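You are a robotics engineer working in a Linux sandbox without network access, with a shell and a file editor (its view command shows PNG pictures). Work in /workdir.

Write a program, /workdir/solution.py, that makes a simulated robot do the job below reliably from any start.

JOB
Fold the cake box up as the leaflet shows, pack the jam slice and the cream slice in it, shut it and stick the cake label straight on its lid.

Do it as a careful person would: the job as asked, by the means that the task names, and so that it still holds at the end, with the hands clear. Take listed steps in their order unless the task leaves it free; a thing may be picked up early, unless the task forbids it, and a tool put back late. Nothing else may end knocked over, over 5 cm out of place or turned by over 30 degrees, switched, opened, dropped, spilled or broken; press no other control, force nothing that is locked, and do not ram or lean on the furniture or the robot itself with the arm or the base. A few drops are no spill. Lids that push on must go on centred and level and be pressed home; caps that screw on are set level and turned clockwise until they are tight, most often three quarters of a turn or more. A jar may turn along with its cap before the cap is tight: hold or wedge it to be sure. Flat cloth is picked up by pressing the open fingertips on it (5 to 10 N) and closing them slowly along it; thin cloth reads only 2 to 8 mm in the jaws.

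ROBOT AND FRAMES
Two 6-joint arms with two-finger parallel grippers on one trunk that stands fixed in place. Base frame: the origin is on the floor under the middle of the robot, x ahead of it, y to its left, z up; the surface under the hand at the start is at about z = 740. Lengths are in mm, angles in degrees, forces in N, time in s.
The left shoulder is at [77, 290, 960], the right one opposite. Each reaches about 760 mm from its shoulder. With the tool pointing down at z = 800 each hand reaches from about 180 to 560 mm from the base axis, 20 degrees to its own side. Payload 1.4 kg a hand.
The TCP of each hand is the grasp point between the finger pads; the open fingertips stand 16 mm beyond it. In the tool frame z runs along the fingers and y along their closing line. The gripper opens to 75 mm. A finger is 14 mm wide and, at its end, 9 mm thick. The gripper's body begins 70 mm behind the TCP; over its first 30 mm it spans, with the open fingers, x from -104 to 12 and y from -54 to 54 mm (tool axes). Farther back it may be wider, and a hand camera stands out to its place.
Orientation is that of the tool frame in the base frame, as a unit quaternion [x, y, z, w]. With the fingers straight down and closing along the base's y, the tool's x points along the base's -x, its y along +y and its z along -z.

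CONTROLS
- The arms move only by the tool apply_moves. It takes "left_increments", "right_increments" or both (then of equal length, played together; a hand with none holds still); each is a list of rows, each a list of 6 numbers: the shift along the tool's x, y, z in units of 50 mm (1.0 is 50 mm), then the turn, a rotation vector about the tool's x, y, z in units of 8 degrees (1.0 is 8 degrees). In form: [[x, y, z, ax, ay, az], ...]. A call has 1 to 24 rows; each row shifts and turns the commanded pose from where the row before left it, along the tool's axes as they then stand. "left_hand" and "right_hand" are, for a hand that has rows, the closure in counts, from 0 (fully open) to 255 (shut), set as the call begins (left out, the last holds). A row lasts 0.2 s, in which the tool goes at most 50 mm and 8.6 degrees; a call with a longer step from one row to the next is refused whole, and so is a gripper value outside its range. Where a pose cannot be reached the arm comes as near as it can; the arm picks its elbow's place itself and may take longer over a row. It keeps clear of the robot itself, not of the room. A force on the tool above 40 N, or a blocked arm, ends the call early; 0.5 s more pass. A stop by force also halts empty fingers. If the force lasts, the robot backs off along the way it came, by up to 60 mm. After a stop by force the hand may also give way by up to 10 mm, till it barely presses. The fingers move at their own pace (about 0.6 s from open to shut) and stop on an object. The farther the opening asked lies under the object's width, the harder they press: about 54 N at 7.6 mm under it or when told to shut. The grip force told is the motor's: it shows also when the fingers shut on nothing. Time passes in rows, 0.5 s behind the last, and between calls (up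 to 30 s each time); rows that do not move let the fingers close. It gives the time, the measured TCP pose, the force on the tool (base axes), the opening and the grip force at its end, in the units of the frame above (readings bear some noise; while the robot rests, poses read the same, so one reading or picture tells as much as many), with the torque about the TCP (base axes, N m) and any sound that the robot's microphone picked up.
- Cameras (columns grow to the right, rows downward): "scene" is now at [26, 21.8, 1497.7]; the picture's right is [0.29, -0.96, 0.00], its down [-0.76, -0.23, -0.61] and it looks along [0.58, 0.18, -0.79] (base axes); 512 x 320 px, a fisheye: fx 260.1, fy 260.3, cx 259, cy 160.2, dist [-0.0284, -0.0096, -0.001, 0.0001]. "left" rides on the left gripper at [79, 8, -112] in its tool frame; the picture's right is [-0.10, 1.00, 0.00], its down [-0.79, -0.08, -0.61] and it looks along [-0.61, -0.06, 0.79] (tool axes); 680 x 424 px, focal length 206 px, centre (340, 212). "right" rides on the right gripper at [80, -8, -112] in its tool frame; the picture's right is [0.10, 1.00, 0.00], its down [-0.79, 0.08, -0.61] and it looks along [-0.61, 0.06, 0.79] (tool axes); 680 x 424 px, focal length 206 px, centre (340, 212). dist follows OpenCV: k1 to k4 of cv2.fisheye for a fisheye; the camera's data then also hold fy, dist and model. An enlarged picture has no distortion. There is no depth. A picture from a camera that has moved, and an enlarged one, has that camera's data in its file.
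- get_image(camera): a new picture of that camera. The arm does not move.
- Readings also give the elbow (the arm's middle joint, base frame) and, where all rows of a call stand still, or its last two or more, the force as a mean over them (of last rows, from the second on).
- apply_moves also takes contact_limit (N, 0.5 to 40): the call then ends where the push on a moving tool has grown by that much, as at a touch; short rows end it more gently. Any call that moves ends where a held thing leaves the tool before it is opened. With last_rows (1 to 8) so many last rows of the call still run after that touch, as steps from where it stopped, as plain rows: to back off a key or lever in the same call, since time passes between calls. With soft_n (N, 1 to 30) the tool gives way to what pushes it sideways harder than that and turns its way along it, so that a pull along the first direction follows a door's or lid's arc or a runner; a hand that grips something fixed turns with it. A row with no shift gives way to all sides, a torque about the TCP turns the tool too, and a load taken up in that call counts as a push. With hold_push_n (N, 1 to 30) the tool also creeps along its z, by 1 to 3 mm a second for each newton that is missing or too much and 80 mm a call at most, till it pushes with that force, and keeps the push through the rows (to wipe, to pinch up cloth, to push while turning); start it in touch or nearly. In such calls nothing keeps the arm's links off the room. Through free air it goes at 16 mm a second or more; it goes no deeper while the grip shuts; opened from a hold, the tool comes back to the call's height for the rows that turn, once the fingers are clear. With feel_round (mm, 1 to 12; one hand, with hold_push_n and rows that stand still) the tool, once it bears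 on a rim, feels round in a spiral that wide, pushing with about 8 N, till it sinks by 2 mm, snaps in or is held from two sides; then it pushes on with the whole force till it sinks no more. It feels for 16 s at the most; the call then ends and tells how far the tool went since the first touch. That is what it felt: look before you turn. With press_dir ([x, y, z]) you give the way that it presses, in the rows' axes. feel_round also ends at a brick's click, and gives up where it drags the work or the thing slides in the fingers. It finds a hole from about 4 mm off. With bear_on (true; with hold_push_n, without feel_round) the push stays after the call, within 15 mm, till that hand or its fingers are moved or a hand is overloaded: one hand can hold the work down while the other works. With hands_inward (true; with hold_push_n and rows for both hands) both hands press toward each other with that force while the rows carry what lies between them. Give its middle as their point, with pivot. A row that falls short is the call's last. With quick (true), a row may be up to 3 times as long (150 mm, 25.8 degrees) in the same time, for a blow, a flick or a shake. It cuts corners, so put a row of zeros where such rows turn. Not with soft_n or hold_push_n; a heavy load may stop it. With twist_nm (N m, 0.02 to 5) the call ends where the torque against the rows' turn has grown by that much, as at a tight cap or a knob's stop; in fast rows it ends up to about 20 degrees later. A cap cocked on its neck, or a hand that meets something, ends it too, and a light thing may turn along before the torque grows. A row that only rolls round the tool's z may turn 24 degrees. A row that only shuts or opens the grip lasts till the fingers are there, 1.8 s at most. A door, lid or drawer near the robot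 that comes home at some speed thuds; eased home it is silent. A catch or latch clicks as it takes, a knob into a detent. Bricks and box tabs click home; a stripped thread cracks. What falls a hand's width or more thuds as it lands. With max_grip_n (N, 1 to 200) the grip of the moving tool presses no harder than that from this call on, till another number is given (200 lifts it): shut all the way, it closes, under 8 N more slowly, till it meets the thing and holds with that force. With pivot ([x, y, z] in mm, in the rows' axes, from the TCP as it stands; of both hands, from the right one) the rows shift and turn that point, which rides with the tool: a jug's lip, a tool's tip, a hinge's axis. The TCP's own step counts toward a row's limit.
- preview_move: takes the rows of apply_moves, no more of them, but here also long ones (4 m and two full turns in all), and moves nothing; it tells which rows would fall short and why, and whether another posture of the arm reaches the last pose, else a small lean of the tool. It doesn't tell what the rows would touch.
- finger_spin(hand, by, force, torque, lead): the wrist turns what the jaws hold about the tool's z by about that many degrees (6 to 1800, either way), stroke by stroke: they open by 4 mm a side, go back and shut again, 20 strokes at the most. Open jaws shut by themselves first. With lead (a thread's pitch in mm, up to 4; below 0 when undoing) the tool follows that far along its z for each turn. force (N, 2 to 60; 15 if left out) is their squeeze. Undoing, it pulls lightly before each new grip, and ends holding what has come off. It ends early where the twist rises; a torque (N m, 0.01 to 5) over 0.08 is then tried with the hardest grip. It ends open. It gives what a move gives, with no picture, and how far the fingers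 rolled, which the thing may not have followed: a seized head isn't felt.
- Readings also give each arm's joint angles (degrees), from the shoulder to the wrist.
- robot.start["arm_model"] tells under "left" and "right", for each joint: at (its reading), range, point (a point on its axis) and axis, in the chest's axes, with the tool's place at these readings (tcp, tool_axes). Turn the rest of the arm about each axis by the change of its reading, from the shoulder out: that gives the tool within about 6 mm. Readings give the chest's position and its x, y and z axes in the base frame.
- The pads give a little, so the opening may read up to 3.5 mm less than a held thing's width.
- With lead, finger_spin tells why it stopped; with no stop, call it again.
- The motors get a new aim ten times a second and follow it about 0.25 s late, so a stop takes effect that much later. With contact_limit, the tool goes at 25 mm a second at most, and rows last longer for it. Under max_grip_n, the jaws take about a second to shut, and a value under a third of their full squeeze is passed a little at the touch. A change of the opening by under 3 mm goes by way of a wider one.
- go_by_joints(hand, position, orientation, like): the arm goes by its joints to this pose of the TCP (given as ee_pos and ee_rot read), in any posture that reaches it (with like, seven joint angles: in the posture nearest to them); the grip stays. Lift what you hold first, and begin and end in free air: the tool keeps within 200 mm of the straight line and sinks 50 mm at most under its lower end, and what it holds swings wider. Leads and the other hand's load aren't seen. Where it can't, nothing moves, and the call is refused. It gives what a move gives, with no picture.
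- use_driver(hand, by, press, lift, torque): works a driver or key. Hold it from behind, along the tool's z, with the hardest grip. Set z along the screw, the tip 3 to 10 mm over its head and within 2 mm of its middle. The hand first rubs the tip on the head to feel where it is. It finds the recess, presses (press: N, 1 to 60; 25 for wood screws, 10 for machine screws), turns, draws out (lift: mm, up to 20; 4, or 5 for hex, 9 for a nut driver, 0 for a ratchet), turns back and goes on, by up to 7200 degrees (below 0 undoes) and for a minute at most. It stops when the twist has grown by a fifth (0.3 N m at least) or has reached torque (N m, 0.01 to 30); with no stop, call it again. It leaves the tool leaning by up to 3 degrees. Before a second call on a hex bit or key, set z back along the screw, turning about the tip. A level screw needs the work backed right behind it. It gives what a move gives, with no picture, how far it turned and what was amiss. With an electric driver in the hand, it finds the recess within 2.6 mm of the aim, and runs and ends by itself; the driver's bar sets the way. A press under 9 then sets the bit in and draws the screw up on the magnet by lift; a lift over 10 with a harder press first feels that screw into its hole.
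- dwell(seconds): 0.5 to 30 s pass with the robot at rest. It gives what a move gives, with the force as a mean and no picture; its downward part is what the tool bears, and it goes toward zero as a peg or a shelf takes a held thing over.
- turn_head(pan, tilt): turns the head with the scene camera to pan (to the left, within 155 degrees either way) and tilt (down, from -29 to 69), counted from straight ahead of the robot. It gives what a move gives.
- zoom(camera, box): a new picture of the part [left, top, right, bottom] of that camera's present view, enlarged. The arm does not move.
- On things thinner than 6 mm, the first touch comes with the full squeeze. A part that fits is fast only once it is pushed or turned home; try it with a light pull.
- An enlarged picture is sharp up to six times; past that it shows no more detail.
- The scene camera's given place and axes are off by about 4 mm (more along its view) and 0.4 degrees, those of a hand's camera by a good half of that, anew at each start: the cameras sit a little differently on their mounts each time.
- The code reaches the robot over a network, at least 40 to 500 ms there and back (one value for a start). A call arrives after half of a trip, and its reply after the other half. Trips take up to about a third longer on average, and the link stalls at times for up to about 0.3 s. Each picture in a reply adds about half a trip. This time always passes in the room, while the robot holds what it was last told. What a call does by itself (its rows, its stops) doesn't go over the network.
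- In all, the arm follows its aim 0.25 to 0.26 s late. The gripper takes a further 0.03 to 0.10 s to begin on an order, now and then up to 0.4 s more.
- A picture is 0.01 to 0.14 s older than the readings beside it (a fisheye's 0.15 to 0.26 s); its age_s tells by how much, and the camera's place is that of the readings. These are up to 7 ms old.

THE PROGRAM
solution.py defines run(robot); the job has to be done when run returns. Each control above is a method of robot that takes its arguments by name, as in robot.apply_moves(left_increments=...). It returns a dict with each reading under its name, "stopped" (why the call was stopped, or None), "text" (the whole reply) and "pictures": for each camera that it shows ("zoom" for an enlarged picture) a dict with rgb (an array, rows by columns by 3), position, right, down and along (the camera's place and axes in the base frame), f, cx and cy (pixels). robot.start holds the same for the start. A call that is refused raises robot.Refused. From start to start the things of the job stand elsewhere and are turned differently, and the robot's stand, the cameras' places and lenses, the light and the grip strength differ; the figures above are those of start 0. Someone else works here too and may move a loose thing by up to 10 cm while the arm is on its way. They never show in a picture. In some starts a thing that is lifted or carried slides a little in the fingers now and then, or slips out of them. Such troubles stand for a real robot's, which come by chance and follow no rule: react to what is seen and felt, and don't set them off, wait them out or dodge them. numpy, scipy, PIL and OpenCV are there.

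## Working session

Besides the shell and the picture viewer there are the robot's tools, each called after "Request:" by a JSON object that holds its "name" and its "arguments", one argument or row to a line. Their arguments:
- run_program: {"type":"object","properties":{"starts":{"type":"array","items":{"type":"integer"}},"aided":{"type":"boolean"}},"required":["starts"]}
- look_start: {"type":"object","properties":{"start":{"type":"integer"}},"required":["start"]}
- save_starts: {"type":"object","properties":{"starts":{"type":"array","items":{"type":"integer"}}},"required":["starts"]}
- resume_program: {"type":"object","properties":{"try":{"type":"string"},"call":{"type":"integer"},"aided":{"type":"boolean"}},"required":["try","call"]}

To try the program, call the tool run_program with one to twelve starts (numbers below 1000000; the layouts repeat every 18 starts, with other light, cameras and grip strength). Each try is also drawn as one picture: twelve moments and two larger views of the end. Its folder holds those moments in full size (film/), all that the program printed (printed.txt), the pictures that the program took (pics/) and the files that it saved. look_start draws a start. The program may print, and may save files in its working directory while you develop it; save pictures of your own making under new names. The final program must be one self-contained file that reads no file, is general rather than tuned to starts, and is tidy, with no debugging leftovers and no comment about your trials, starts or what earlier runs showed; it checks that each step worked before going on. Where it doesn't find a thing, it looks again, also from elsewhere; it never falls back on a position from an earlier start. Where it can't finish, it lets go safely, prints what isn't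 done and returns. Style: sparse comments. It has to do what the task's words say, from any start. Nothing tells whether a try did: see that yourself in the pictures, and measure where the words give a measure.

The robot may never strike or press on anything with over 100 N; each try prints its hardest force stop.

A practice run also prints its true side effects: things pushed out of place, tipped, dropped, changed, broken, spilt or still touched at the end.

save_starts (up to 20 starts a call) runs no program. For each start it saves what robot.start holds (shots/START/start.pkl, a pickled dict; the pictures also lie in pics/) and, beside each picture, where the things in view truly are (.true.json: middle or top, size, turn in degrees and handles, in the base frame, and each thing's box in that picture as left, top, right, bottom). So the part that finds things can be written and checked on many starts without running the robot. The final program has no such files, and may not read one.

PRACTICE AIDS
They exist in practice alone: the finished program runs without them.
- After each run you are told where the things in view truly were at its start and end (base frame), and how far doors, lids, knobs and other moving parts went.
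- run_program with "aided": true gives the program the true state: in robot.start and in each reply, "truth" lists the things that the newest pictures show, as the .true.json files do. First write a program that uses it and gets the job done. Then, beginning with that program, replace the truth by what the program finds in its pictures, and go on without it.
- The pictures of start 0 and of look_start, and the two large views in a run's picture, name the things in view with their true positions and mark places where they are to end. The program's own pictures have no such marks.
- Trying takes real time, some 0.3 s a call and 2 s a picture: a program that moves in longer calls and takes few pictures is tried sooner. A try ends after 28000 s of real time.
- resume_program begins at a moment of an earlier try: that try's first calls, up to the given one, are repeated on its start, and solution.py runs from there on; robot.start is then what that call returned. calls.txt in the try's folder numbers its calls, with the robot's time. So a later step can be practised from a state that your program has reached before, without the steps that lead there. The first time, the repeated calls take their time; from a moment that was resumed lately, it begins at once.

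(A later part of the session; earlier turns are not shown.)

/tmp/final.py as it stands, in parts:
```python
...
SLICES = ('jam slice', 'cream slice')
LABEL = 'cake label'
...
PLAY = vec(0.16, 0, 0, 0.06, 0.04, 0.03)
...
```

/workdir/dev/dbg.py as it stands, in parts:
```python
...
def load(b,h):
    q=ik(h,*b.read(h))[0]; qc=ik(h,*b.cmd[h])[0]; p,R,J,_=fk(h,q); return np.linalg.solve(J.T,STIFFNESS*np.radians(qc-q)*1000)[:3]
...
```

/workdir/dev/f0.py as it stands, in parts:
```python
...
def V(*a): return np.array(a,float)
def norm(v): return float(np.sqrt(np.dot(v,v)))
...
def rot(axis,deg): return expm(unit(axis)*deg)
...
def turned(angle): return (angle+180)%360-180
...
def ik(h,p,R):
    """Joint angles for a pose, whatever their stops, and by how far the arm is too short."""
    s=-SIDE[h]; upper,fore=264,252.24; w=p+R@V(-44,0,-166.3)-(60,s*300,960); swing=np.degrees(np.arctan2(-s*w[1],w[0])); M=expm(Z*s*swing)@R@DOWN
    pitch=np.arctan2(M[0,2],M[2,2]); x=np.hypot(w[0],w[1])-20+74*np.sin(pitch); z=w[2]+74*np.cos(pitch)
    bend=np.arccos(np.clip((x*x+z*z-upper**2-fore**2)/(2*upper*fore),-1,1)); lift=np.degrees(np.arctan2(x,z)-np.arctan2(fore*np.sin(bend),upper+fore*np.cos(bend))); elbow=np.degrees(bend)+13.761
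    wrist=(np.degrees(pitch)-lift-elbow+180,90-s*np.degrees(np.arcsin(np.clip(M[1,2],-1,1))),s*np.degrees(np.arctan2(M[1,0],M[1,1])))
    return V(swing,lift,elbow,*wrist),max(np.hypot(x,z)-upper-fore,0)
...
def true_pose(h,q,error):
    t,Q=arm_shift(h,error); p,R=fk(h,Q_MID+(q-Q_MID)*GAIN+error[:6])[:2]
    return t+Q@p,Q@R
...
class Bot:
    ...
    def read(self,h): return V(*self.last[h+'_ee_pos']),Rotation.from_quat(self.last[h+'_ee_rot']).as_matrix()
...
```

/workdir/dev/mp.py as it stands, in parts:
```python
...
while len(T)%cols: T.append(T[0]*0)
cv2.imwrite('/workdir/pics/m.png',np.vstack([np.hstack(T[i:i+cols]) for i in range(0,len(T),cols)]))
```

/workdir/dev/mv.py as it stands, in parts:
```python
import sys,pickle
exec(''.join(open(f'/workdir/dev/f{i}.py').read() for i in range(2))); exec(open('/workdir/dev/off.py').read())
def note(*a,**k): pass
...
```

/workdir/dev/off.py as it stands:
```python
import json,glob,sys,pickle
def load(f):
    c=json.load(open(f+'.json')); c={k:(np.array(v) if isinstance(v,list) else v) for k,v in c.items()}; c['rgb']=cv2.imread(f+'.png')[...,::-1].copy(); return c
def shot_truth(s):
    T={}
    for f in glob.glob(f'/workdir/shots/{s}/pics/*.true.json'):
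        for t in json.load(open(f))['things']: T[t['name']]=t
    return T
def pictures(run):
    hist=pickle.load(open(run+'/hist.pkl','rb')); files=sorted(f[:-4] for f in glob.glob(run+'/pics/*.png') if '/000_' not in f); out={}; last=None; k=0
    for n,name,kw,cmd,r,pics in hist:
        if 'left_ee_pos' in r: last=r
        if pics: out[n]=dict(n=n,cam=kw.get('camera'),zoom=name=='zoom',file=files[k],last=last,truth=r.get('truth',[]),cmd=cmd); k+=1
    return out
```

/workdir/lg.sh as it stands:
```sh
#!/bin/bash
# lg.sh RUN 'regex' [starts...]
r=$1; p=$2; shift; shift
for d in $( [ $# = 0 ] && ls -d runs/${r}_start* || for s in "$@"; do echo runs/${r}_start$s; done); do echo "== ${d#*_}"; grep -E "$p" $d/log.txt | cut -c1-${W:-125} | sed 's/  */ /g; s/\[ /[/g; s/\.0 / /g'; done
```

```bash
cd /workdir; ls dev/e6*.py dev/e5[89].py; cat x.sh; cat dev/e61.py; cat > dev/lu.py <<'E'
import sys,pickle,glob
exec(open('/workdir/dev/f0.py').read()); np.set_printoptions(precision=0,suppress=True)
for run in sorted(g for a in sys.argv[1:] for g in glob.glob(f'/workdir/runs/{a}_start*')):
    H=pickle.load(open(run+'/hist.pkl','rb')); marks,err,mem=pickle.load(open(run+'/marks.pkl','rb')); O0,Q,Ot=mem['d'] or(0,np.eye(3),0); S=[]
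    for n,name,kw,cmd,r,pics in H:
        t=[t for t in r.get('truth',[]) if t['name']=='cake label']
        if 'right_ee_pos' in r and t:
            p,R=V(*r['right_ee_pos']),Rotation.from_quat(r['right_ee_rot']).as_matrix(); q=ik('right',p,R)[0]; q=q-PLAY*np.tanh((ik('right',*cmd['right'])[0]-q)/.3); p,R=true_pose('right',q,err['right']); p=p+R[:,2]*16
            S.append((n,p[2]-815,r['right_finger_gap'],r['right_gripper_force'],(O0+Q@(V(*t[0]['centre'])-Ot)-p)@R,t[0].get('tilt'),np.degrees(np.arccos(-R[2,2]))))
    for i in range(1,len(S)):
        a,c=S[i-1],S[i]
        if a[1]<2 and c[1]>15 and a[2]<46 and norm(a[4])<60:
            j=i-1
            while S[j][2]<47: j-=1
            print(run[-11:],a[0],f'start z{S[j][1]:.0f} x{S[j][4][0]:.0f} y{S[j][4][1]:.0f} lean{a[6]:.0f} |',*[f'g{s[2]:.0f} z{s[1]:.0f} h{-s[4][2]:.0f} t{s[5]};' for s in S[j+1:i]],f'UP x{c[4][0]:.0f} h{-c[4][2]:.0f} t{c[5]} F{c[3]}')
E
python3 dev/lu.py 085 086 087
```

```text
dev/e6.py
dev/e60.py
dev/e61.py
#!/bin/bash
cd /workdir; (cat dev/f0.py dev/f1.py dev/f2.py dev/f3.py dev/$1.py; echo PEEK=False; cat dev/dbg.py) > solution.py; python3 -m py_compile solution.py
def lab(b,h='right'):
    t=truth().get(LABEL)
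    if not t: return None
    p,R=b.pose(h); return np.round((world(t['centre'])-p-R[:,2]*16)@R).astype(int),t['tilt'],round(b.at(h)[2]-815,1),round(b.gap(h),1),t['centre'][2]-815,t['yaw']
def fmt(x): return '?' if x is None else f'{x[0][0]},{x[0][1]},{x[0][2]} t{x[1]:.0f} y{x[5]:.0f} z{x[2]} g{x[3]}'
def sink(b,h,z,step=2,**kw):
    for _ in range(5):
        rest=b.at(h)[2]-z
        if rest<.8: break
        p,R=b.cmd[h]; b.go(h,step,(p-Z*min(rest,6),R),raw=True,**kw)
def run(robot):
    b=Bot(robot); calibrate(b); locate(b,LABEL); h='right'; rng=np.random.default_rng(int(abs(robot.start['left_ee_pos'][0])*10))
    variants=[(25,3,45.5,41),(27,4,45.5,41),(27,4,43,38),(25,3,42,42)]; order=list(rng.permutation(len(variants))); stuck=False
    for k in order*4:
        off,d1,g1,gap=variants[k]; P,yaw=b.things[LABEL]; along=rot(Z,yaw)[:,1]; R=frame(-Z,-along); P=P-along*off
        b.go(h,tip(P+Z*35,R),tip(P+Z*25,R),gap=62); b.settle(h,2); s,Q,turn=find(b.hand_view(h)[0],LABEL,b.things[LABEL][0],25,yaw)
        if not hasattr(b,'home'): b.home=Q; b.yaw=turn
        at=(Q-b.home)@rot(Z,b.yaw); out=[f'{variants[k]} at {at[0]:.0f},{at[1]:.0f},{turn-b.yaw:.0f}']
        if s<.5 or abs(at[1])>6: print('T',*out,'LOST'); break
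        b.things[LABEL]=(Q,turn); along=rot(Z,turn)[:,1]; R=frame(-Z,-along); P=Q-along*(off+max(at[1],0))
        b.go(h,tip(P+Z*12,R),8,tip(P+Z*5,R)); b.settle(h,2); sink(b,h,815-d1,4); b.grip(h,50); out+=[f'z{b.at(h)[2]-815:.1f}']
        for n in range(4):
            p,Rc=b.cmd[h]; b.go(h,1.2,(p-Z*3,Rc),raw=True,gap=g1,hold=1); out+=[f"{b.at(h)[2]-815:.1f}/{b.last['right_gripper_force']:.0f}"]
            if b.last['right_gripper_force']<4 and b.at(h)[2]<815-6: break
        if gap!=g1: b.grip(h,gap,rows=2)
        out+=['| grip',fmt(lab(b))]
        b.go(h,8,tip(P+Z*8,R),25,tip(P+Z*40,R),tip(P+Z*40+along*40,R),tip(P+Z*40,R)); out+=['| up',fmt(lab(b))]; b.call('get_image',camera=h)
        Rh=frame(-Z,-rot(Z,b.yaw)[:,1]); P=b.home+Rh@R.T@(P-Q); R=Rh; b.go(h,15,tip(P+Z*15,R),tip(P-Z*3,R)); b.settle(h,2); b.grip(h,48,rows=2); b.grip(h,58,rows=2); b.go(h,10,tip(P+Z*30,R)); x=lab(b); out+=['| off',fmt(x)]
        print('T',*out)
        if x and x[4]>15: print('STUCK'); b.call('get_image',camera=h); break
/085_start0 40 start z0 x-14 y1 lean31 | g43 z1 h-5 t1; g40 z1 h-3 t7; UP x100 h-73 t177 F0.0
085_start12 39 start z-7 x-22 y1 lean0 | g42 z-9 h18 t14; g41 z-9 h27 t9; UP x-26 h31 t10 F0.2
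085_start12 56 start z-7 x-20 y1 lean0 | g43 z-8 h16 t16; g34 z-9 h20 t13; UP x-25 h19 t14 F0.6
085_start12 73 start z-5 x-20 y1 lean0 | g43 z-5 h11 t11; g41 z-5 h20 t8; UP x-23 h24 t8 F0.4
085_start12 91 start z-7 x-27 y1 lean1 | g38 z1 h10 t17; UP x-22 h-8 t52 F0.0
085_start12 108 start z-2 x-20 y-2 lean20 | g43 z-2 h3 t27; g38 z-1 h3 t28; UP x-2 h-42 t2 F0.1
085_start12 142 start z0 x-21 y0 lean20 | g43 z1 h-3 t23; g43 z1 h-1 t24; g40 z0 h4 t23; UP x-16 h-9 t63 F0.0
085_start12 159 start z-7 x-20 y0 lean0 | g42 z-9 h15 t9; g37 z-9 h22 t7; UP x-25 h35 t34 F0.0
085_start12 195 start z0 x-19 y-2 lean1 | g43 z1 h-2 t1; g41 z1 h-2 t1; UP x-21 h-37 t1 F0.0
085_start12 212 start z-7 x-28 y0 lean1 | g37 z-4 h9 t12; UP x-51 h-39 t0 F0.1
/085_start2 39 start z-8 x-23 y-1 lean0 | g42 z-9 h20 t5; g38 z-9 h24 t4; UP x-26 h23 t4 F0.0
/085_start2 74 start z0 x-28 y1 lean2 | g44 z0 h9 t26; g38 z1 h7 t24; UP x-89 h-38 t0 F0.1
/085_start4 39 start z-6 x-20 y-1 lean20 | g43 z-6 h5 t10; g38 z-6 h7 t14; UP x-26 h2 t34 F0.0
/085_start4 56 start z-2 x-18 y-1 lean20 | g43 z0 h-3 t9; g43 z-1 h-1 t10; g38 z-1 h1 t15; UP x-21 h-3 t25 F0.0
/085_start4 73 start z-7 x-24 y-1 lean1 | g43 z-9 h14 t10; g38 z-10 h19 t9; UP x-27 h19 t10 F0.6
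/085_start4 90 start z-9 x-18 y-0 lean0 | g43 z-11 h20 t6; g43 z-10 h20 t6; g37 z-10 h27 t5; UP x-23 h33 t6 F0.2
/085_start4 107 start z-0 x-18 y-1 lean1 | g43 z1 h5 t10; g39 z0 h8 t15; UP x-15 h-11 t56 F0.1
/085_start4 143 start z-0 x-20 y1 lean1 | g43 z1 h5 t11; g43 z0 h6 t11; g41 z0 h8 t15; UP x-17 h-9 t46 F0.0
/085_start4 194 start z-0 x-23 y3 lean1 | g43 z0 h8 t28; g38 z1 h12 t26; UP x-22 h-35 t0 F0.1
/085_start4 210 start z-0 x-17 y1 lean1 | g43 z1 h-1 t0; g34 z1 h-1 t0; UP x-17 h-36 t0 F0.1
/085_start4 227 start z-0 x-17 y2 lean1 | g43 z1 h-1 t0; g38 z1 h-0 t0; UP x-20 h-37 t0 F0.1
/085_start4 260 start z0 x-18 y1 lean1 | g43 z1 h7 t25; g44 z2 h9 t16; UP x-73 h-37 t0 F0.0
/085_start6 59 start z-7 x-14 y-1 lean20 | g43 z-7 h7 t12; g38 z-8 h12 t8; UP x-19 h12 t8 F0.2
/085_start6 111 start z1 x-13 y-2 lean20 | g42 z2 h-0 t7; g42 z1 h2 t14; UP x-21 h-1 t27 F0.8
/085_start6 129 start z2 x-26 y-2 lean1 | g43 z5 h2 t11; g43 z-8 h14 t7; g36 z-8 h24 t4; UP x-30 h28 t19 F0.3
/085_start9 40 start z-7 x-20 y-0 lean20 | g43 z-8 h4 t12; g37 z-9 h3 t12; UP x-6 h-44 t1 F0.0
/085_start9 57 start z-3 x-17 y1 lean30 | g43 z-6 h1 t15; g39 z-5 h7 t37; UP x6 h-43 t0 F0.1
/085_start9 75 start z-7 x-22 y-0 lean0 | g46 z-7 h13 t11; g45 z-9 h18 t14; g38 z-10 h29 t12; UP x-30 h30 t13 F0.1
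/085_start9 92 start z-5 x-22 y-1 lean20 | g43 z-5 h2 t9; g39 z-6 h4 t8; UP x-24 h-2 t25 F0.1
/085_start9 108 start z-6 x-29 y-1 lean0 | g43 z-8 h12 t5; g38 z-8 h19 t1; UP x-33 h19 t2 F0.3
/085_start9 125 start z-1 x-26 y1 lean1 | g43 z-1 h6 t27; g34 z-4 h11 t34; UP x-23 h-1 t22 F0.0
/086_start1 42 start z-4 x-25 y-2 lean0 | g46 z-7 h12 t13; g41 z-8 h17 t14; UP x-28 h17 t14 F0.0
/086_start1 61 start z-4 x-27 y0 lean0 | g42 z-6 h16 t17; UP x-8 h-15 t58 F0.0
086_start12 43 start z-6 x-25 y0 lean1 | g46 z-8 h11 t13; g40 z-10 h21 t9; UP x-27 h28 t9 F0.4
086_start12 62 start z-5 x-28 y-1 lean0 | g43 z-8 h14 t14; g37 z-9 h22 t7; UP x-33 h32 t8 F0.4
/086_start6 45 start z-5 x-21 y-0 lean0 | g46 z-7 h14 t8; g41 z-7 h24 t16; g38 z-8 h30 t15; UP x-28 h30 t16 F0.6
/086_start6 64 start z-7 x-26 y1 lean0 | g42 z-8 h13 t8; UP x-26 h12 t8 F0.0
/086_start6 87 start z-7 x-25 y0 lean0 | g41 z-5 h15 t10; UP x-26 h14 t11 F0.3
/086_start6 107 start z-5 x-19 y1 lean0 | g46 z-7 h12 t15; g41 z-8 h19 t12; UP x-22 h19 t12 F0.3
/086_start6 126 start z-5 x-22 y0 lean0 | g43 z-6 h12 t12; g38 z-8 h18 t8; UP x-24 h18 t8 F0.4
/086_start6 145 start z-4 x-21 y-2 lean0 | g42 z-8 h14 t10; UP x-22 h13 t10 F0.6
/086_start6 166 start z-8 x-22 y1 lean0 | g46 z-8 h13 t7; g41 z-8 h24 t12; UP x-25 h25 t11 F0.6
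/086_start6 186 start z-4 x-22 y-0 lean0 | g46 z-7 h10 t12; g41 z-8 h18 t14; UP x-26 h18 t14 F0.1
/086_start6 208 start z-6 x-22 y0 lean1 | g43 z-8 h18 t10; g38 z-8 h22 t10; UP x-27 h22 t10 F0.0
/086_start6 228 start z-4 x-17 y0 lean1 | g42 z-8 h12 t8; UP x-19 h12 t9 F0.1
/086_start6 248 start z-7 x-20 y-0 lean0 | g45 z-8 h13 t9; g40 z-8 h19 t11; UP x-22 h19 t10 F0.4
/086_start6 268 start z-6 x-20 y0 lean0 | g46 z-6 h11 t13; g41 z-7 h18 t11; UP x-23 h19 t11 F0.4
/086_start6 289 start z-6 x-21 y-0 lean1 | g43 z-8 h16 t17; g38 z-8 h21 t15; UP x-24 h20 t15 F0.0
/086_start6 310 start z-1 x-19 y0 lean0 | g42 z-3 h9 t13; g42 z-4 h9 t13; g42 z-8 h9 t13; UP x0 h-53 t68 F0.1
/086_start9 42 start z-3 x-23 y-1 lean0 | g46 z-8 h11 t13; g41 z-9 h21 t12; UP x-28 h22 t13 F0.4
/086_start9 62 start z-5 x-26 y-1 lean0 | g43 z-7 h13 t14; g38 z-7 h15 t11; UP x-30 h16 t12 F0.4
/086_start9 81 start z-4 x-24 y-0 lean0 | g42 z-7 h10 t7; UP x-33 h-12 t41 F0.0
/087_start1 570 start z-5 x-28 y-1 lean1 | g44 z-6 h9 t14; g44 z-9 h10 t7; g39 z-10 h5 t0; UP x-32 h-39 t2 F0.0
/087_start1 591 start z-4 x-27 y-1 lean1 | g44 z-7 h3 t2; g38 z-7 h3 t3; UP x-36 h-16 t44 F0.1
/087_start1 631 start z-5 x-27 y-1 lean0 | g44 z-6 h9 t9; g44 z-11 h11 t4; g39 z-11 h21 t4; UP x-27 h22 t3 F0.2
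/087_start1 655 start z93 x-82 y209 lean2 | g12 z27 h-50 t2; g12 z-11 h-12 t2; g12 z-23 h0 t3; g12 z-17 h-6 t3; g12 z-14 h-8 t3; g12 z-25 h2 t3; g12 z-15 h-7 t3; g12 z-11 h-12 t3; g12 z-23 h-0 t3; g12 z-17 h-6 t3; UP x19 h-66 t3 F0.1
087_start13 505 start z-4 x-27 y-2 lean0 | g44 z-6 h9 t11; g44 z-9 h9 t0; g39 z-9 h7 t18; UP x-25 h-38 t1 F0.1
087_start13 527 start z-5 x-22 y-0 lean1 | g44 z-6 h9 t7; g44 z-9 h10 t7; g38 z-8 h19 t3; UP x-26 h21 t2 F0.2
087_start13 551 start z95 x-83 y242 lean1 | g12 z29 h-52 t3; g12 z-10 h-13 t3; g12 z-23 h-0 t3; g12 z-16 h-7 t3; g12 z-14 h-9 t3; g12 z-24 h1 t3; g12 z-16 h-6 t3; g12 z-8 h-15 t3; g12 z-21 h-2 t3; g12 z-15 h-8 t3; UP x19 h-66 t3 F0.1
087_start14 504 start z-6 x-21 y-2 lean1 | g44 z-8 h14 t11; g38 z-9 h22 t8; UP x-20 h18 t7 F0.3
087_start14 528 start z94 x-80 y322 lean1 | g12 z30 h-53 t3; g12 z-7 h-16 t3; g12 z-24 h1 t3; g12 z-15 h-8 t3; g12 z-15 h-8 t3; g12 z-25 h2 t3; g12 z-16 h-7 t3; g12 z-3 h-20 t3; g12 z-23 h0 t3; g12 z-14 h-9 t3; UP x20 h-64 t3 F0.0
/087_start2 496 start z-5 x-25 y-2 lean1 | g44 z-7 h11 t11; g39 z-8 h14 t17; UP x-21 h-10 t46 F0.0
/087_start3 545 start z-4 x-25 y0 lean0 | g44 z-7 h9 t12; g39 z-7 h11 t15; UP x-23 h-13 t42 F0.1
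/087_start4 493 start z-5 x-18 y2 lean1 | g44 z-7 h11 t11; g38 z-10 h19 t8; UP x-21 h19 t9 F0.5
/087_start4 517 start z94 x-75 y331 lean1 | g12 z28 h-51 t3; g12 z-10 h-13 t3; g12 z-23 h0 t3; g12 z-15 h-8 t3; g12 z-14 h-8 t3; g12 z-24 h1 t3; g12 z-18 h-5 t3; g12 z-11 h-12 t3; g12 z-22 h-1 t3; g12 z-11 h-12 t3; UP x25 h-69 t3 F0.0
/087_start9 497 start z-6 x-26 y-1 lean0 | g46 z-8 h13 t9; g44 z-9 h17 t13; g38 z-9 h27 t8; UP x-31 h26 t8 F0.0
/087_start9 520 start z93 x-63 y257 lean1 | g12 z29 h-52 t5; g12 z-8 h-15 t5; g12 z-25 h2 t3; g12 z-14 h-9 t3; g12 z-11 h-12 t3; g12 z-26 h3 t3; g12 z-14 h-9 t3; g12 z-9 h-14 t3; g12 z-24 h1 t3; g12 z-16 h-7 t3; UP x22 h-68 t3 F0.2ls: cannot access 'dev/e5[89].py': No such file or directory
```

```bash
cd /workdir; cat > dev/mq.py <<'E'
# cropped montage: python3 dev/mq.py cols x0 y0 x1 y1 scale RUN/START:n,n ...
import sys,pickle,cv2,numpy as np
exec(open('/workdir/dev/off.py').read())
cols,x0,y0,x1,y1=map(int,sys.argv[1:6]); k=float(sys.argv[6]); T=[]
for a in sys.argv[7:]:
    r,ns=a.split(':'); P=pictures('/workdir/runs/'+r.replace('/','_start'))
    for n in map(int,ns.split(',')):
        n=max(k for k in P if k<=n); im=cv2.resize(cv2.imread(P[n]['file']+'.png')[y0:y1,x0:x1],None,fx=k,fy=k,interpolation=cv2.INTER_CUBIC); cv2.putText(im,f'{r} {n}',(4,16),0,.5,(0,255,255),1); T.append(im)
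while len(T)%cols: T.append(T[0]*0)
cv2.imwrite('/workdir/pics/m.png',np.vstack([np.hstack(T[i:i+cols]) for i in range(0,len(T),cols)]))
E
python3 dev/mq.py 5 265 130 415 300 1.6 087/2:488,498 087/3:547 087/1:593,572,633 087/4:495 087/9:499 087/13:529 087/14:506; sed -n '/^def find(/,/^def locate/p;/^def close_look/,/^def [a-z]*(/p' dev/f1.py
```

```text
def find(c,name,near,reach,yaw=None,ground=(70,70,70)):
    """Score, place and turn of a slice or the label within reach of near, at its height."""
    yaws=np.arange(-180,0 if name=='jam slice' else 180,10.) if yaw is None else yaw+np.arange(-30,31,10.)
    for mm,half in((2.5,reach),(1.,8)):
        score,at,yaw=match(plan_view(c,near,near[2],half+50,mm)[0][...,:2].copy(),top_view(name,mm,ground),yaws,mm,.2); near=near+at; yaws=yaw+np.arange(-8,9,2.)
    return score,near,yaw
def silhouette(A,eye,mm):
    """The box with the hinge angles A as it covers the table, seen from eye (box frame)."""
    n=int(256/mm)*2+1; img=np.zeros((n,n),np.uint8)
    for P in corners(A):
        P=eye+(P-eye)*(eye[2]/(eye[2]-P[:,2:])); cv2.fillPoly(img,[np.round((P[:,:2]/mm+n//2)*16).astype(np.int32)],255,cv2.LINE_AA,4)
    return img.astype(np.float32)/255
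def find_box(c,near,reach,A,yaws):
    """Score, rough place and turn of the box, from its pink outline."""
    mm=5; level=np.percentile(plan_view(c,(480,0),TABLE,250,10)[0][...,1],20); red=plan_view(c,near,TABLE,reach+260,mm)[0][...,1]-level
    shape=silhouette(A,(c['position']-near)@rot(Z,np.mean(yaws)),mm); score,at,yaw=match(np.clip(np.minimum(red-.12,.9-red)/.15,0,1),shape,yaws,mm,.05)
    return score,near+at,yaw
def step_at(profile,width): return int(np.convolve(profile,np.r_[np.ones(width),-np.ones(width)],'valid').argmax())+width
def find_table(c,O,B):
    """The table's front edge, the leaflet's foot and the wall on the left."""
    mm=4; view,P=plan_view(c,(500,200),TABLE,520,mm); x,y=P[0,:,0],P[:,0,1]; flat=np.pad(silhouette({},V(0,0,1e3),mm),30); on_blank=((P-O)@B)[...,:2]/mm+len(flat)/2
    card,around=(sample(cv2.dilate(flat,np.ones((r,r))),on_blank)>.3 for r in(7,21)); d=view-np.median(view[around&~card&(P[...,0]>O[0]-60)],0)
    bare=np.exp(-((d[...,1]/.07)**2+(d[...,2]/.07)**2+(np.minimum(d[...,0]+.5,0)/.3)**2))
    known=~card&(d[...,1]<.25)&(abs(y)<300)[:,None]; rows=(bare*known).sum(0)/(known.sum(0)+1); edge=x[step_at(rows[x<400],8)]
    far=(x>edge+300)&(x<edge+590); sheet=(cv2.blur(bare,(3,3))<.5)&(d[...,0]>.15)&(d[...,1]<.25)&~card
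    wide=cv2.morphologyEx(sheet.astype(np.uint8),cv2.MORPH_OPEN,np.ones((23,3),np.uint8))[abs(y)<300][:,far].any(0)
    foot=x[far][wide.argmax()]-8 if wide.any() else edge+590
    columns=bare[:,(x>edge+350)&(x<edge+560)].mean(1)
    return dict(edge=float(edge),foot=float(foot),wall=float(y[y>330][step_at(-columns[y>330],8)]))
'# ---- calibration on the flat blank'
def pink_level(c,O,B):
    P=O+EDGE_AT[ON_RIM]@B.T*.7; uv=project(c,P[in_view(c,P)])
    return float(np.percentile(tones(sample(c['rgb'],uv[None]))[0,:,1],65)) if len(uv) else .35
def pink_edges(c,uv,n,reach,pink):
    """Where the card ends along the normals n through the pixels uv, and whether it does."""
    s=np.arange(-reach-4,reach+4.01,.5); rgb=sample(c['rgb'],uv[:,None]+n[:,None]*s[:,None]).astype(np.float32); red=tones(rgb)[...,1]-pink
    D=rgb[...,0]-np.exp(pink-.35)*rgb[...,1]; fall=(D[:,:-4]-D[:,4:])[:,6:-6]/(rgb.sum(-1)+30)[:,:-16]
    fall*=(red[:,:-16]>-.14)&(red[:,:-16]<.3)&(red[:,16:]<-.18)
    k=np.clip(fall.argmax(1),1,fall.shape[1]-2); before,best,after=(fall[np.arange(len(k)),k+d] for d in(-1,0,1))
    E=uv+n*(s[8:-8][k]+np.clip(.25*(before-after)/np.minimum(before-2*best+after,-1e-6),-.5,.5))[:,None]
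    return E,(best>.02)&(E>5).all(1)&(E<V(*c['rgb'].shape[1::-1])-5).all(1)
def finger_mask(c):
    dark=(c['rgb'].astype(int).sum(-1)<170).astype(np.float32); dark[:170]=dark[:,:165]=dark[:,515:]=0
    return cv2.dilate(dark,np.ones((7,7)))
def fit_camera(c,O,B,stiff,mask=None):
    """The camera's true place and axes from the blank's outline, and how many edge points agree."""
    p,R=camera_pose(c); P=O+(EDGE_AT[ON_RIM]+Z*1.5)@B.T; N=EDGE_OUT[ON_RIM]@B.T; pink=pink_level(c,O,B); x=np.zeros(6)
    def moved(x): return with_pose(c,p+x[:3],expm(x[3:]*.3)@R)
    def misfit(x): return ((project(moved(x),P)-E)*n).sum(1)[ok]
    for reach in(30,16,8,4,3):
        cam=moved(x); uv=project(cam,P); t=project(cam,P+np.cross(Z,N))-uv; n=np.c_[t[:,1],-t[:,0]]/np.hypot(*t.T)[:,None]
        n*=np.sign(((project(cam,P+N)-uv)*n).sum(1))[:,None]; E,ok=pink_edges(c,uv,n,reach,pink); ok&=(P-p)@c['along']>20
        if mask is not None: ok&=sample(mask,E[None])[0]<.5
        for scale in(2,2,6,6,6,6):
            r=misfit(x); J=np.array([(misfit(x+e*.01)-r)/.01 for e in np.eye(6)]).T; w=1/(1+(r*scale/reach)**2)
            x=x-np.linalg.solve(J.T@(J*w[:,None])+np.diag(stiff**2),J.T@(w*r)+stiff**2*x)
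    return (*camera_pose(moved(x)),int((abs(r)<1).sum()))
def bundle(shots,O):
    """The blank's shift and turn, then each arm's errors and its camera's mount."""
    spread=np.r_[6,6,.5,np.tile((.45,.15,.25,2.2,1.4,2.4,.6,.9,1.2,1.65,1.65,2.3,.1,.1,.3),2)]
    def misfit(x):
        out=[x/spread]; D=rot(Z,x[2])
        for h,q,at,axes,p,R in shots:
            e=x[3:18] if h=='left' else x[18:]; a,A=true_pose(h,q,e[:9]); cam=A@axes
            out+=[(O+V(*x[:2],0)+D@(p-O)-a-A@at-cam@e[9:12])/.5,logm(D@R@(cam@expm(e[12:])).T)/.1]
        return np.concatenate(out)
    fit=least_squares(misfit,np.zeros(33),loss='soft_l1',f_scale=3,x_scale=spread,ftol=1e-4)
    note('rms',np.sqrt((fit.fun**2).mean()).round(2),fit.x[:3],fit.x[3:18],fit.x[18:])
    return fit.x
def blank_shots(b,h):
    """Where the hand's camera truly is, in some postures over the blank."""
    s=-SIDE[h]; mid=b.O+b.B@V(0,30,0); x=np.clip(mid[0],330,min(450,b.table['foot']-190)); y=np.clip(mid[1],-60,60); shots=[]
    for dx,dy,z,yaw,side,back in((-70,70,870,0,0,0),(-30,110,850,70,0,0),(-40,40,840,-35,30,0),(0,60,840,20,10,20),(-50,100,830,100,25,5)):
        R=rot(X,-s*side)@rot(Y,-back)@rot(Z,-s*yaw)@DOWN; p=V(max(x+dx,290),y+s*dy,z)
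        for _ in range(12):
            q,short=ik(h,p,R)
            if short or q[3]>78: p+=unit(V(77,s*290,z)-p)*15
        b.go(h,(p,R),hold=1); c,at,axes=b.hand_view(h); p,R,agree=fit_camera(c,b.O,b.B,np.full(6,.1),finger_mask(c))
        note(h,agree,end=' ')
        if agree>70: shots.append((h,b.joints(h),at,axes,p,R))
    b.stow(h)
    if len(shots)<3: raise Upset('the hand camera does not see the blank')
    return shots
def calibrate(b):
    """Brings the head camera and both arms into one frame."""
    survey(b); focus=b.O+b.B@V(0,50,0); c=b.scene(focus,78); p,R,_=fit_camera(c,b.O,b.B,V(.1,.1,.3,1,1,.1)); p0,R0=camera_pose(c); Q=R0@R.T
    b.O=V(*(p0+Q@(b.O-p))[:2],TABLE); b.B=rot(Z,heading(Q@b.B)); b.pink=pink_level(c,b.O,b.B); b.sight=Sight(b,focus)
    shots=blank_shots(b,'right')+blank_shots(b,'left'); unmoved(b); x=bundle(shots,b.O)
    b.error={'left':x[3:12],'right':x[18:27]}; b.mount={'left':x[12:18],'right':x[27:]}; b.O=b.O+V(*x[:2],0); b.B=rot(Z,x[2])@b.B
    p,R,_=fit_camera(c,b.O,b.B,V(.2,.2,.2,.7,.7,.7)); b.eye=(p-p0,R@R0.T)
    dev_frame(b)
def survey(b):
    b.stow(*HANDS)
    for pan in(0,20,-20):
        b.call('turn_head',pan=pan,tilt=62); c=b.scene(); score,O,yaw=find_box(c,V(400,-30,TABLE),200,{},np.arange(-180,180,6.))
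        note('box',round(score,2),O,yaw)
        if score>.6: break
    else: raise Upset('the blank is not to be seen')
    b.O,b.B=O,rot(Z,yaw); b.table=find_table(c,b.O,b.B)
    note(b.table)
'# ---- keeping track of things'
HAND_BALLS=V((0,0,0,22),(0,0,-30,45),(0,0,-70,62),(-50,0,-100,68),(0,0,-120,70),(70,0,-112,42),(-44,0,-166,72),(-100,0,-166,55))
def arm_cover(b,c):
    """Where the arms may hide things in the picture."""
    img=np.zeros(c['rgb'].shape[:2],np.uint8)
    for h in HANDS:
        p,R,_,at=fk(h,b.joints(h)); balls=[(p+R@ball[:3],ball[3]) for ball in HAND_BALLS]+[(P,70) for j in(2,3,4) for P in np.linspace(at[j],at[j+1],8)]
        for P,r in balls: cv2.circle(img,np.clip(project(c,P),-9e3,9e3).astype(int).tolist(),int(r*c['f']/max((P-c['position'])@c['along'],50)),1,-1)
    return img>0
def slope(img): return np.stack([cv2.Sobel(img,-1,1,0),cv2.Sobel(img,-1,0,1)],-1)/8
def depths(R,t,eye,rays):
    """Where each ray from eye meets the nearest panel, in lengths of that ray."""
    e=np.einsum('ki,kij->kj',eye-t,R)[:,None]; d=rays@R; at=-e[...,2]/(d[...,2]+1e-12)
    return np.where(panel_at(e+d*at[...,None])==np.arange(len(R))[:,None],at,np.inf).min(0)
class Sight:
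    """An enlarged picture of the box, on which its edges can be laid."""
    def __init__(self,b,focus):
        self.focus=focus; self.c=b.scene(focus); T=tones(cv2.GaussianBlur(self.c['rgb'],(0,0),.8)); red=T[...,1]-b.pink
        self.pink=np.clip((red+.27)/.18,0,1); self.card=(self.pink>.7)&(red<.25); self.near=cv2.dilate(self.pink,np.ones((3,3)))
        self.arms=arm_cover(b,self.c); self.hidden=cv2.dilate((self.arms&(self.pink<.5)).astype(np.float32),np.ones((5,5)))
        self.rim=slope(cv2.GaussianBlur(self.pink,(0,0),1))/.3; gx,gy=np.moveaxis(np.stack([slope(T[...,0]),slope(T[...,1])*1.5]),-1,0)
        self.lines=cv2.GaussianBlur(np.stack([gx*gx,2*gx*gy,gy*gy],-1).sum(0),(0,0),1.2)
    def edges(self,O,B,A,which=slice(None)):
        """The edge points in sight: their numbers, places, pixels and normals, and on which side the box ends."""
        c=self.c; R,t=(V(*x) for x in zip(*fold(A).values())); eye=(c['position']-O)@B; i=np.arange(len(EDGE_AT))[which]; k=EDGE_PANEL[i]
        t=t+R[:,:,2]*np.sign(((eye-t)*R[:,:,2]).sum(1))[:,None]*.75; P=np.einsum('nij,nj->ni',R[k],EDGE_AT[i])+t[k]; along=np.einsum('nij,nj->ni',R[k],np.cross(Z,EDGE_OUT[i]))
        uv=project(c,O+P@B.T); d=project(c,O+(P+along)@B.T)-uv; size=np.hypot(*d.T); n=np.c_[d[:,1],-d[:,0]]/size[:,None]
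        beside=n@V(c['right'],c['down'])@B*1.6*norm(eye)/c['f']; here,behind,ahead=depths(R,t,eye,np.vstack([P,P-beside,P+beside])-eye).reshape(3,-1)
        ok=(here>.997)&(size>.4*np.median(size))&in_view(c,O+P@B.T,3)&(sample(self.hidden,uv[None])[0]<.5)
        return i[ok],P[ok],uv[ok],n[ok],(np.isfinite(ahead)*1.-np.isfinite(behind))[ok]
    def strength(self,uv,n,side,offsets):
        """How much of an edge there is at these offsets along the normals."""
        if not len(uv): return np.zeros((0,len(offsets)))
        at=uv[:,None]+n[:,None]*offsets[:,None]; rim=(sample(self.rim,at)*n[:,None]).sum(-1)*side[:,None]
        line=np.sqrt(np.maximum((sample(self.lines,at)*np.c_[n[:,0]**2,n[:,0]*n[:,1],n[:,1]**2][:,None]).sum(-1),0))
        return np.where(side[:,None]!=0,np.clip(rim,0,1.2),.8*line/(line+.025)*sample(self.near,at))*(1-sample(self.hidden,at))
    def support(self,uv,n,side,reach):
        offsets=np.arange(-reach,reach+.1)
        return (self.strength(uv,n,side,offsets)*np.exp(-.5*(offsets/reach)**2)).max(1,initial=0)-.3
    def scan(self,O,B,A,hinge,mean,spread):
        """The best angle for one hinge; edges that the rest of the box explains count for little."""
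        taken=np.zeros_like(self.pink)
        for p in self.edges(O,B,A,~RIDES[hinge])[2].astype(int).tolist(): cv2.circle(taken,p,3,1,-1)
        def worth(a):
            uv,n,side=self.edges(O,B,{**A,hinge:a},RIDES[hinge])[2:]; u,v=uv.astype(int).T
            return np.minimum(self.support(uv,n,side,3),1-.85*taken[v,u]).sum()-.7*((a-mean)/spread)**2
        return max(np.clip(mean+np.arange(-2.5*spread,2.5*spread+1,3),-120,172),key=worth)
    def refine(self,O,B,A,prior,reaches):
        mean,spread=V(*[prior[n] for n in HINGES]).T; stiff=np.r_[.01,.01,.01,2/spread**2]
        for reach in reaches:
            i,P,uv,n,side=self.edges(O,B,A); offsets=np.arange(-reach-1,reach+1.1,.5); E=self.strength(uv,n,side,offsets)
            E*=np.pad((E[:,1:-1]>=E[:,2:])&(E[:,1:-1]>E[:,:-2]),((0,0),(1,1)))*np.exp(-.5*(offsets/reach)**2)
            r=offsets[E.argmax(1)]; weight=np.maximum(E.max(1,initial=0)-.15,0)*np.where(side!=0,1,.6); F=fold(A); moves=[X+0*P,Y+0*P,np.cross(Z,P)*np.radians(1)]
            for hinge in HINGES:
                parent,at,out,_=PANELS[hinge]; R,t=F[parent]; moves.append(np.cross(R@V(out[1],-out[0],0),P-R@V(*at,0)-t)*np.radians(1)*RIDES[hinge][i,None])
            J=((project(self.c,O+(P+V(*moves))@B.T)-uv)*n).sum(-1).T; angles=V(*[A[hinge] for hinge in HINGES]); x=np.zeros(len(stiff))
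            for scale in(1,.5,.3,.3):
                w=weight/(1+((r-J@x)/(reach*scale))**2); x=np.linalg.solve(J.T@(J*w[:,None])+np.diag(stiff),J.T@(w*r)-stiff*np.r_[0,0,0,angles-mean])
            O=O+B@V(*x[:2],0); B=B@rot(Z,x[2]); A=dict(zip(HINGES,angles+x[3:]))
        return O,B,A
    def fit(self,O,B,prior):
        """The share of the box's outline that fits, and its place, axes and hinge angles."""
        O,B,A=self.refine(O,B,{n:prior[n][0] for n in HINGES},prior,(12,8,5))
        for _ in range(2):
            for hinge in sorted(HINGES,key=lambda n:-prior[n][1]):
                if prior[hinge][1]>=6: A[hinge]=self.scan(O,B,A,hinge,*prior[hinge])
            O,B,A=self.refine(O,B,A,prior,(4,3,2))
        uv,n,side=self.edges(O,B,A)[2:]
        return (self.support(uv,n,side,2)[side!=0]>0).sum()/((side!=0).sum()+5),O,B,A
def look(b,*away):
    """Measures the box; gives a function from its frame to the robot's, and its axes u and v."""
    def fit_at(O,B):
        sight=Sight(b,O+B@V(0,55,20))
        return (*sight.fit(O,B,b.prior),sight)
    b.aside(*away)
    if not b.seen:
        best=fit_at(b.O,b.B)
        for turn,enough in((0,.5 if b.exits else .78),(90,.6),(-90,.6),(180,.6)):
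            if best[0]<enough and not(turn and b.exits):
                _,O,yaw=find_box(b.scene(),b.O,170,{n:p[0] for n,p in b.prior.items()},heading(b.B)+turn+np.arange(-48,49,6.)); best=max(best,fit_at(O,rot(Z,yaw)),key=lambda f:f[0])
        dev_look(b,best)
        if best[0]<.45: raise Upset('the box is not clear to see')
        _,b.O,b.B,b.A,b.sight=best; b.seen=True
    O,B=b.O,b.B
    return (lambda *p:O+B@V(*p)),*B.T[:2]
def confirm(b,*away,**least):
    """Checks that these hinges have been folded far enough."""
    look(b,*away)
    for hinge,angle in least.items():
        if b.A[hinge]<angle: raise Upset(f'hinge {hinge} stands at {b.A[hinge]:.0f} degrees')
        b.prior[hinge]=(b.A[hinge],min(b.prior[hinge][1],6))
def moved(b):
    """Whether there is card where there was none at the last look."""
    now=Sight(b,b.sight.focus); before=cv2.dilate(np.maximum(b.sight.pink,b.sight.hidden),np.ones((11,11)))>.3
    stray=cv2.morphologyEx((now.card&~now.arms&~before).astype(np.uint8),cv2.MORPH_OPEN,np.ones((5,5))).sum()
    dev_stray(b,stray)
    return stray>450
def unmoved(b):
    if moved(b): raise Upset('the box has been moved')
def views_of(b,name):
    """Pictures to look for a thing in, with where to look and how far round."""
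    h,near,reach=('right',V(440,-390,TABLE+75),190) if name==LABEL else('left',V(440,230,TABLE+27),260); b.stow(h)
    if name in b.things: yield b.scene(b.things[name][0],50),b.things[name][0],90
    yield b.scene(),near,reach
    for y in(near[1],near[1]/2):
        b.go(h,(V(340,y,980),DOWN),hold=1); c=b.hand_view(h)[0]; b.stow(h); yield c,near,reach
def locate(b,name):
def close_look(b,h,name):
    """Where the hand's camera sees the thing under the fingers, unless it has been moved."""
    P,yaw=b.things[name]; score,Q,turn=find(b.hand_view(h)[0],name,P,25,yaw); turn=(turn-yaw+90)%180-90
    note('  close',name,round(score,2),Q-P,round(turn,1))
    if score<.3 or norm(Q-P)>10 or abs(turn)>10: raise Upset(f'the {name} has been moved')
    return Q
```

View /workdir/pics/m.png

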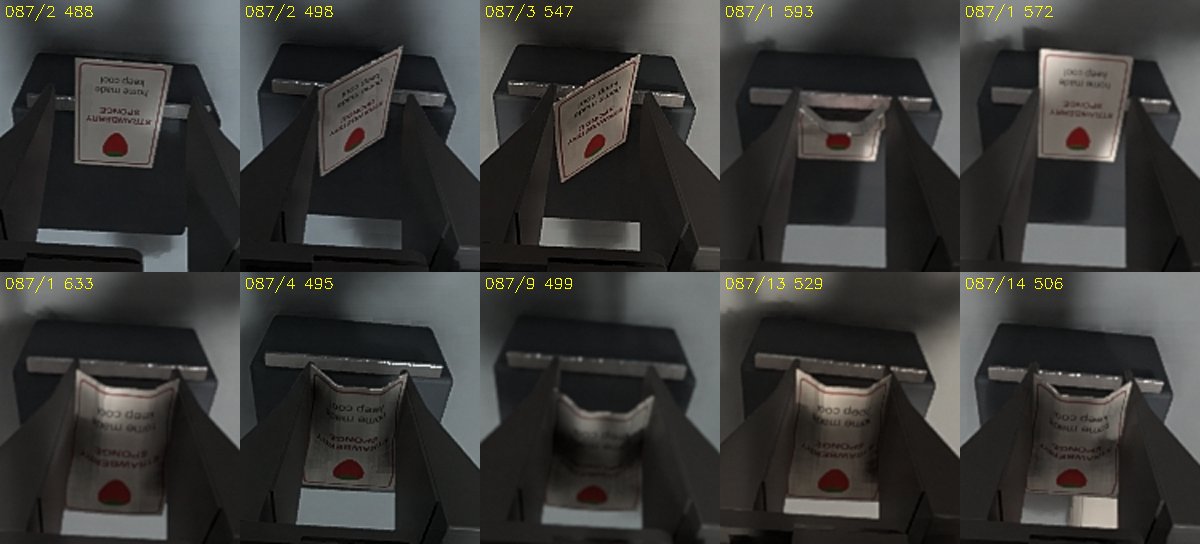

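```bash
cd /workdir; cat > dev/fin.py <<'E'
import sys,pickle,glob
exec(open('/workdir/dev/f0.py').read()); np.set_printoptions(precision=0,suppress=True)
for run in sorted((g for a in sys.argv[1:] for g in glob.glob(f'/workdir/runs/{a}_start*')),key=lambda r:int(r.split('start')[-1])):
    H=pickle.load(open(run+'/hist.pkl','rb')); T={}
    for n,name,kw,cmd,r,pics in H: T.update({t['name']:t for t in r.get('truth',[])})
    c=T['cake box']; B=rot(Z,c['yaw']); O=V(*c['centre'][:2],740)
    print(run.split('_')[-1],*[f"{k.split()[0]} {(V(*T[k]['centre'])-O)@B} {turned(T[k]['yaw']-c['yaw']):.0f}" for k in(LABEL,*SLICES)],*[f"{''.join(w[0] for w in k[9:].split())}={t['now']:.0f}" for k,t in T.items() if 'now' in t and k[9:] in('lid','tuck flap','back wall','front wall')])
E
python3 dev/fin.py 087; python3 dev/mv.py 087 | tail -15; W=150 ./lg.sh 087 'STRAY [0-9]{3}|UPSET' 8 3 13; ls runs/087_start4; cat dev/mv.py
```

```text
start0 cake [355.  84.  75.] -17 jam [24. -4. 15.] -93 cream [-35.  -6.  15.] 86 fw=87 bw=86 l=46 tf=24
start1 cake [34. -4. 52.] 0 jam [39. -2. 15.] -88 cream [-33.  -4.  15.] -90 fw=87 bw=88 l=95 tf=84
start2 cake [364.  44.  66.] -38 jam [32.  0. 15.] 89 cream [-32.  -3.  15.] -87 fw=87 bw=84 l=98 tf=80
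start3 cake [331.  71.   0.] -16 jam [33. -5. 15.] 91 cream [-27.  -2.  15.] -90 fw=88 bw=85 l=98 tf=81
start4 cake [28. -4. 52.] -1 jam [33. -4. 15.] 87 cream [-30.  -2.  15.] -90 fw=87 bw=86 l=97 tf=82
start7 cake [384. -31.  75.] 24 jam [28.  1. 15.] 89 cream [-38.  -3.  15.] 94 fw=86 tf=91 bw=85 l=84
start8 cake [376. 102.  75.] 23 jam [-388.  121.   13.] -90 cream [-335.   32.   13.] -90 fw=85 bw=88 l=-70 tf=45
start9 cake [24.  5. 52.] 0 jam [35.  3. 15.] 90 cream [-31.   2.  15.] 92 fw=86 bw=84 l=98 tf=80
start11 cake [234. 198.  75.] 26 jam [27.  3. 15.] 90 cream [-40.   3.  15.] -90 tf=46 l=48 bw=82 fw=82
start12 cake [321.  56.  75.] -10 jam [24. -6. 15.] 88 cream [-36.  -6.  15.] 96 fw=87 bw=92 l=39 tf=51
start13 cake [28. -3. 52.] 0 jam [36.  5. 15.] 93 cream [-28.  -3.  15.] 95 fw=87 bw=85 l=98 tf=81
start14 cake [32. -3. 52.] 0 jam [34. -4. 15.] -94 cream [-30.   1.  15.] 90 fw=86 bw=85 l=98 tf=81

 7_start0: 66:0 87:0 98:0 119:0 137:0 154:0 165:0 178:0 191:0 213:0 223:0 233:0 302:0 372:0 389:0 410:0 425:0 505:1910 515:2180 
 7_start1: 54:0 78:0 89:0 110:0 128:0 145:0 156:0 170:0 184:0 206:0 216:0 226:0 295:0 364:0 385:0 400:0 483:1080 491:0 596:0 636:0 
 _start11: 66:0 89:0 99:0 110:0 131:0 149:0 164:0 175:0 189:0 203:0 225:0 235:0 245:0 315:56 383:0 404:0 419:0 501:0 
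 _start12: 66:0 87:0 98:0 118:0 136:0 153:0 164:0 177:0 191:0 213:0 223:0 233:0 301:0 370:0 401:0 415:0 495:2658 505:1781 
 _start13: 66:0 89:0 101:0 112:0 133:0 151:0 168:0 179:0 193:0 206:0 228:0 238:0 248:0 318:0 386:0 407:0 422:0 532:0 
 _start14: 66:0 87:0 98:0 119:0 137:0 154:0 165:0 179:0 193:0 215:0 225:0 235:0 303:0 382:0 403:0 418:0 509:0 
 7_start2: 66:0 87:0 98:0 119:0 136:0 153:0 164:0 178:0 191:0 213:0 223:0 233:0 302:154 370:0 391:0 406:0 501:134 
 7_start3: 66:0 87:0 98:0 120:0 138:0 155:0 166:0 180:0 194:0 216:0 226:0 236:0 305:292 337:147 360:0 420:0 441:0 456:0 550:0 
 7_start4: 54:0 77:0 88:0 110:0 128:0 145:0 156:0 170:0 184:0 206:0 216:0 226:0 296:0 365:0 386:0 401:0 498:0 
 7_start7: 66:0 89:0 99:0 110:0 131:0 149:0 166:0 177:0 191:0 203:0 225:104 235:0 245:0 317:219 386:0 407:0 422:0 500:708 508:507 
 7_start8: 66:0 87:0 98:0 120:0 138:0 155:0 166:0 180:0 194:0 216:0 226:0 236:183 301:600 309:492 317:546 
 7_start9: 66:0 88:0 99:0 121:0 139:0 156:0 167:0 181:0 194:0 216:0 226:0 236:0 303:203 372:0 393:0 408:0 502:0 == start8
236 STRAY 183
301 STRAY 600
301 UPSET ear the box has been moved
309 STRAY 492
309 UPSET ear the box has been moved
317 STRAY 546
317 UPSET ear the box has been moved
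== start3
305 STRAY 292
329 UPSET ear hinge lfe stands at 4 degrees
337 STRAY 147
352 UPSET ear hinge lfe stands at 6 degrees
564 UPSET lay_label the label is not on the lid
581 UPSET lay_label the cake label is not to be seen
595 UPSET lay_label the cake label is not to be seen
== start13
98 UPSET slide_box the box did not follow the hand
507 UPSET lay_label the label has stayed on the feeder
calls.txt
film
film.png
hist.pkl
log.txt
marks.pkl
pics
printed.txt
solution.py
import sys,pickle
exec(''.join(open(f'/workdir/dev/f{i}.py').read() for i in range(2))); exec(open('/workdir/dev/off.py').read())
def note(*a,**k): pass
def dev_stray(b,n): print(int(n),end=' ')
class Off(Bot):
    def __init__(s,P,mem,err): s.P=P; s.pink=mem['pink']; s.eye=mem['eye']; s.error=err
    def use(s,n): s.n=n; s.last=s.P[n]['last']; s.cmd=s.P[n]['cmd']
    def scene(s,*a):
        c=load(s.P[s.n]['file']); p,R=camera_pose(c); return with_pose(c,p+s.eye[0],s.eye[1]@R)
if __name__=='__main__':
  for run in sorted(glob.glob(f'/workdir/runs/{sys.argv[1]}_start*')):
    P=pictures(run); marks,err,mem=pickle.load(open(run+'/marks.pkl','rb')); b=Off(P,mem,err); print('\n',run[-8:],end=': '); prev=None
    for m in marks:
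        if len(m)>5: prev=m[0]
        elif m[1]=='stray' and prev:
            b.use(prev); b.sight=Sight(b,None); b.use(m[0]); print(f'{m[0]}:',end=''); moved(b)
```

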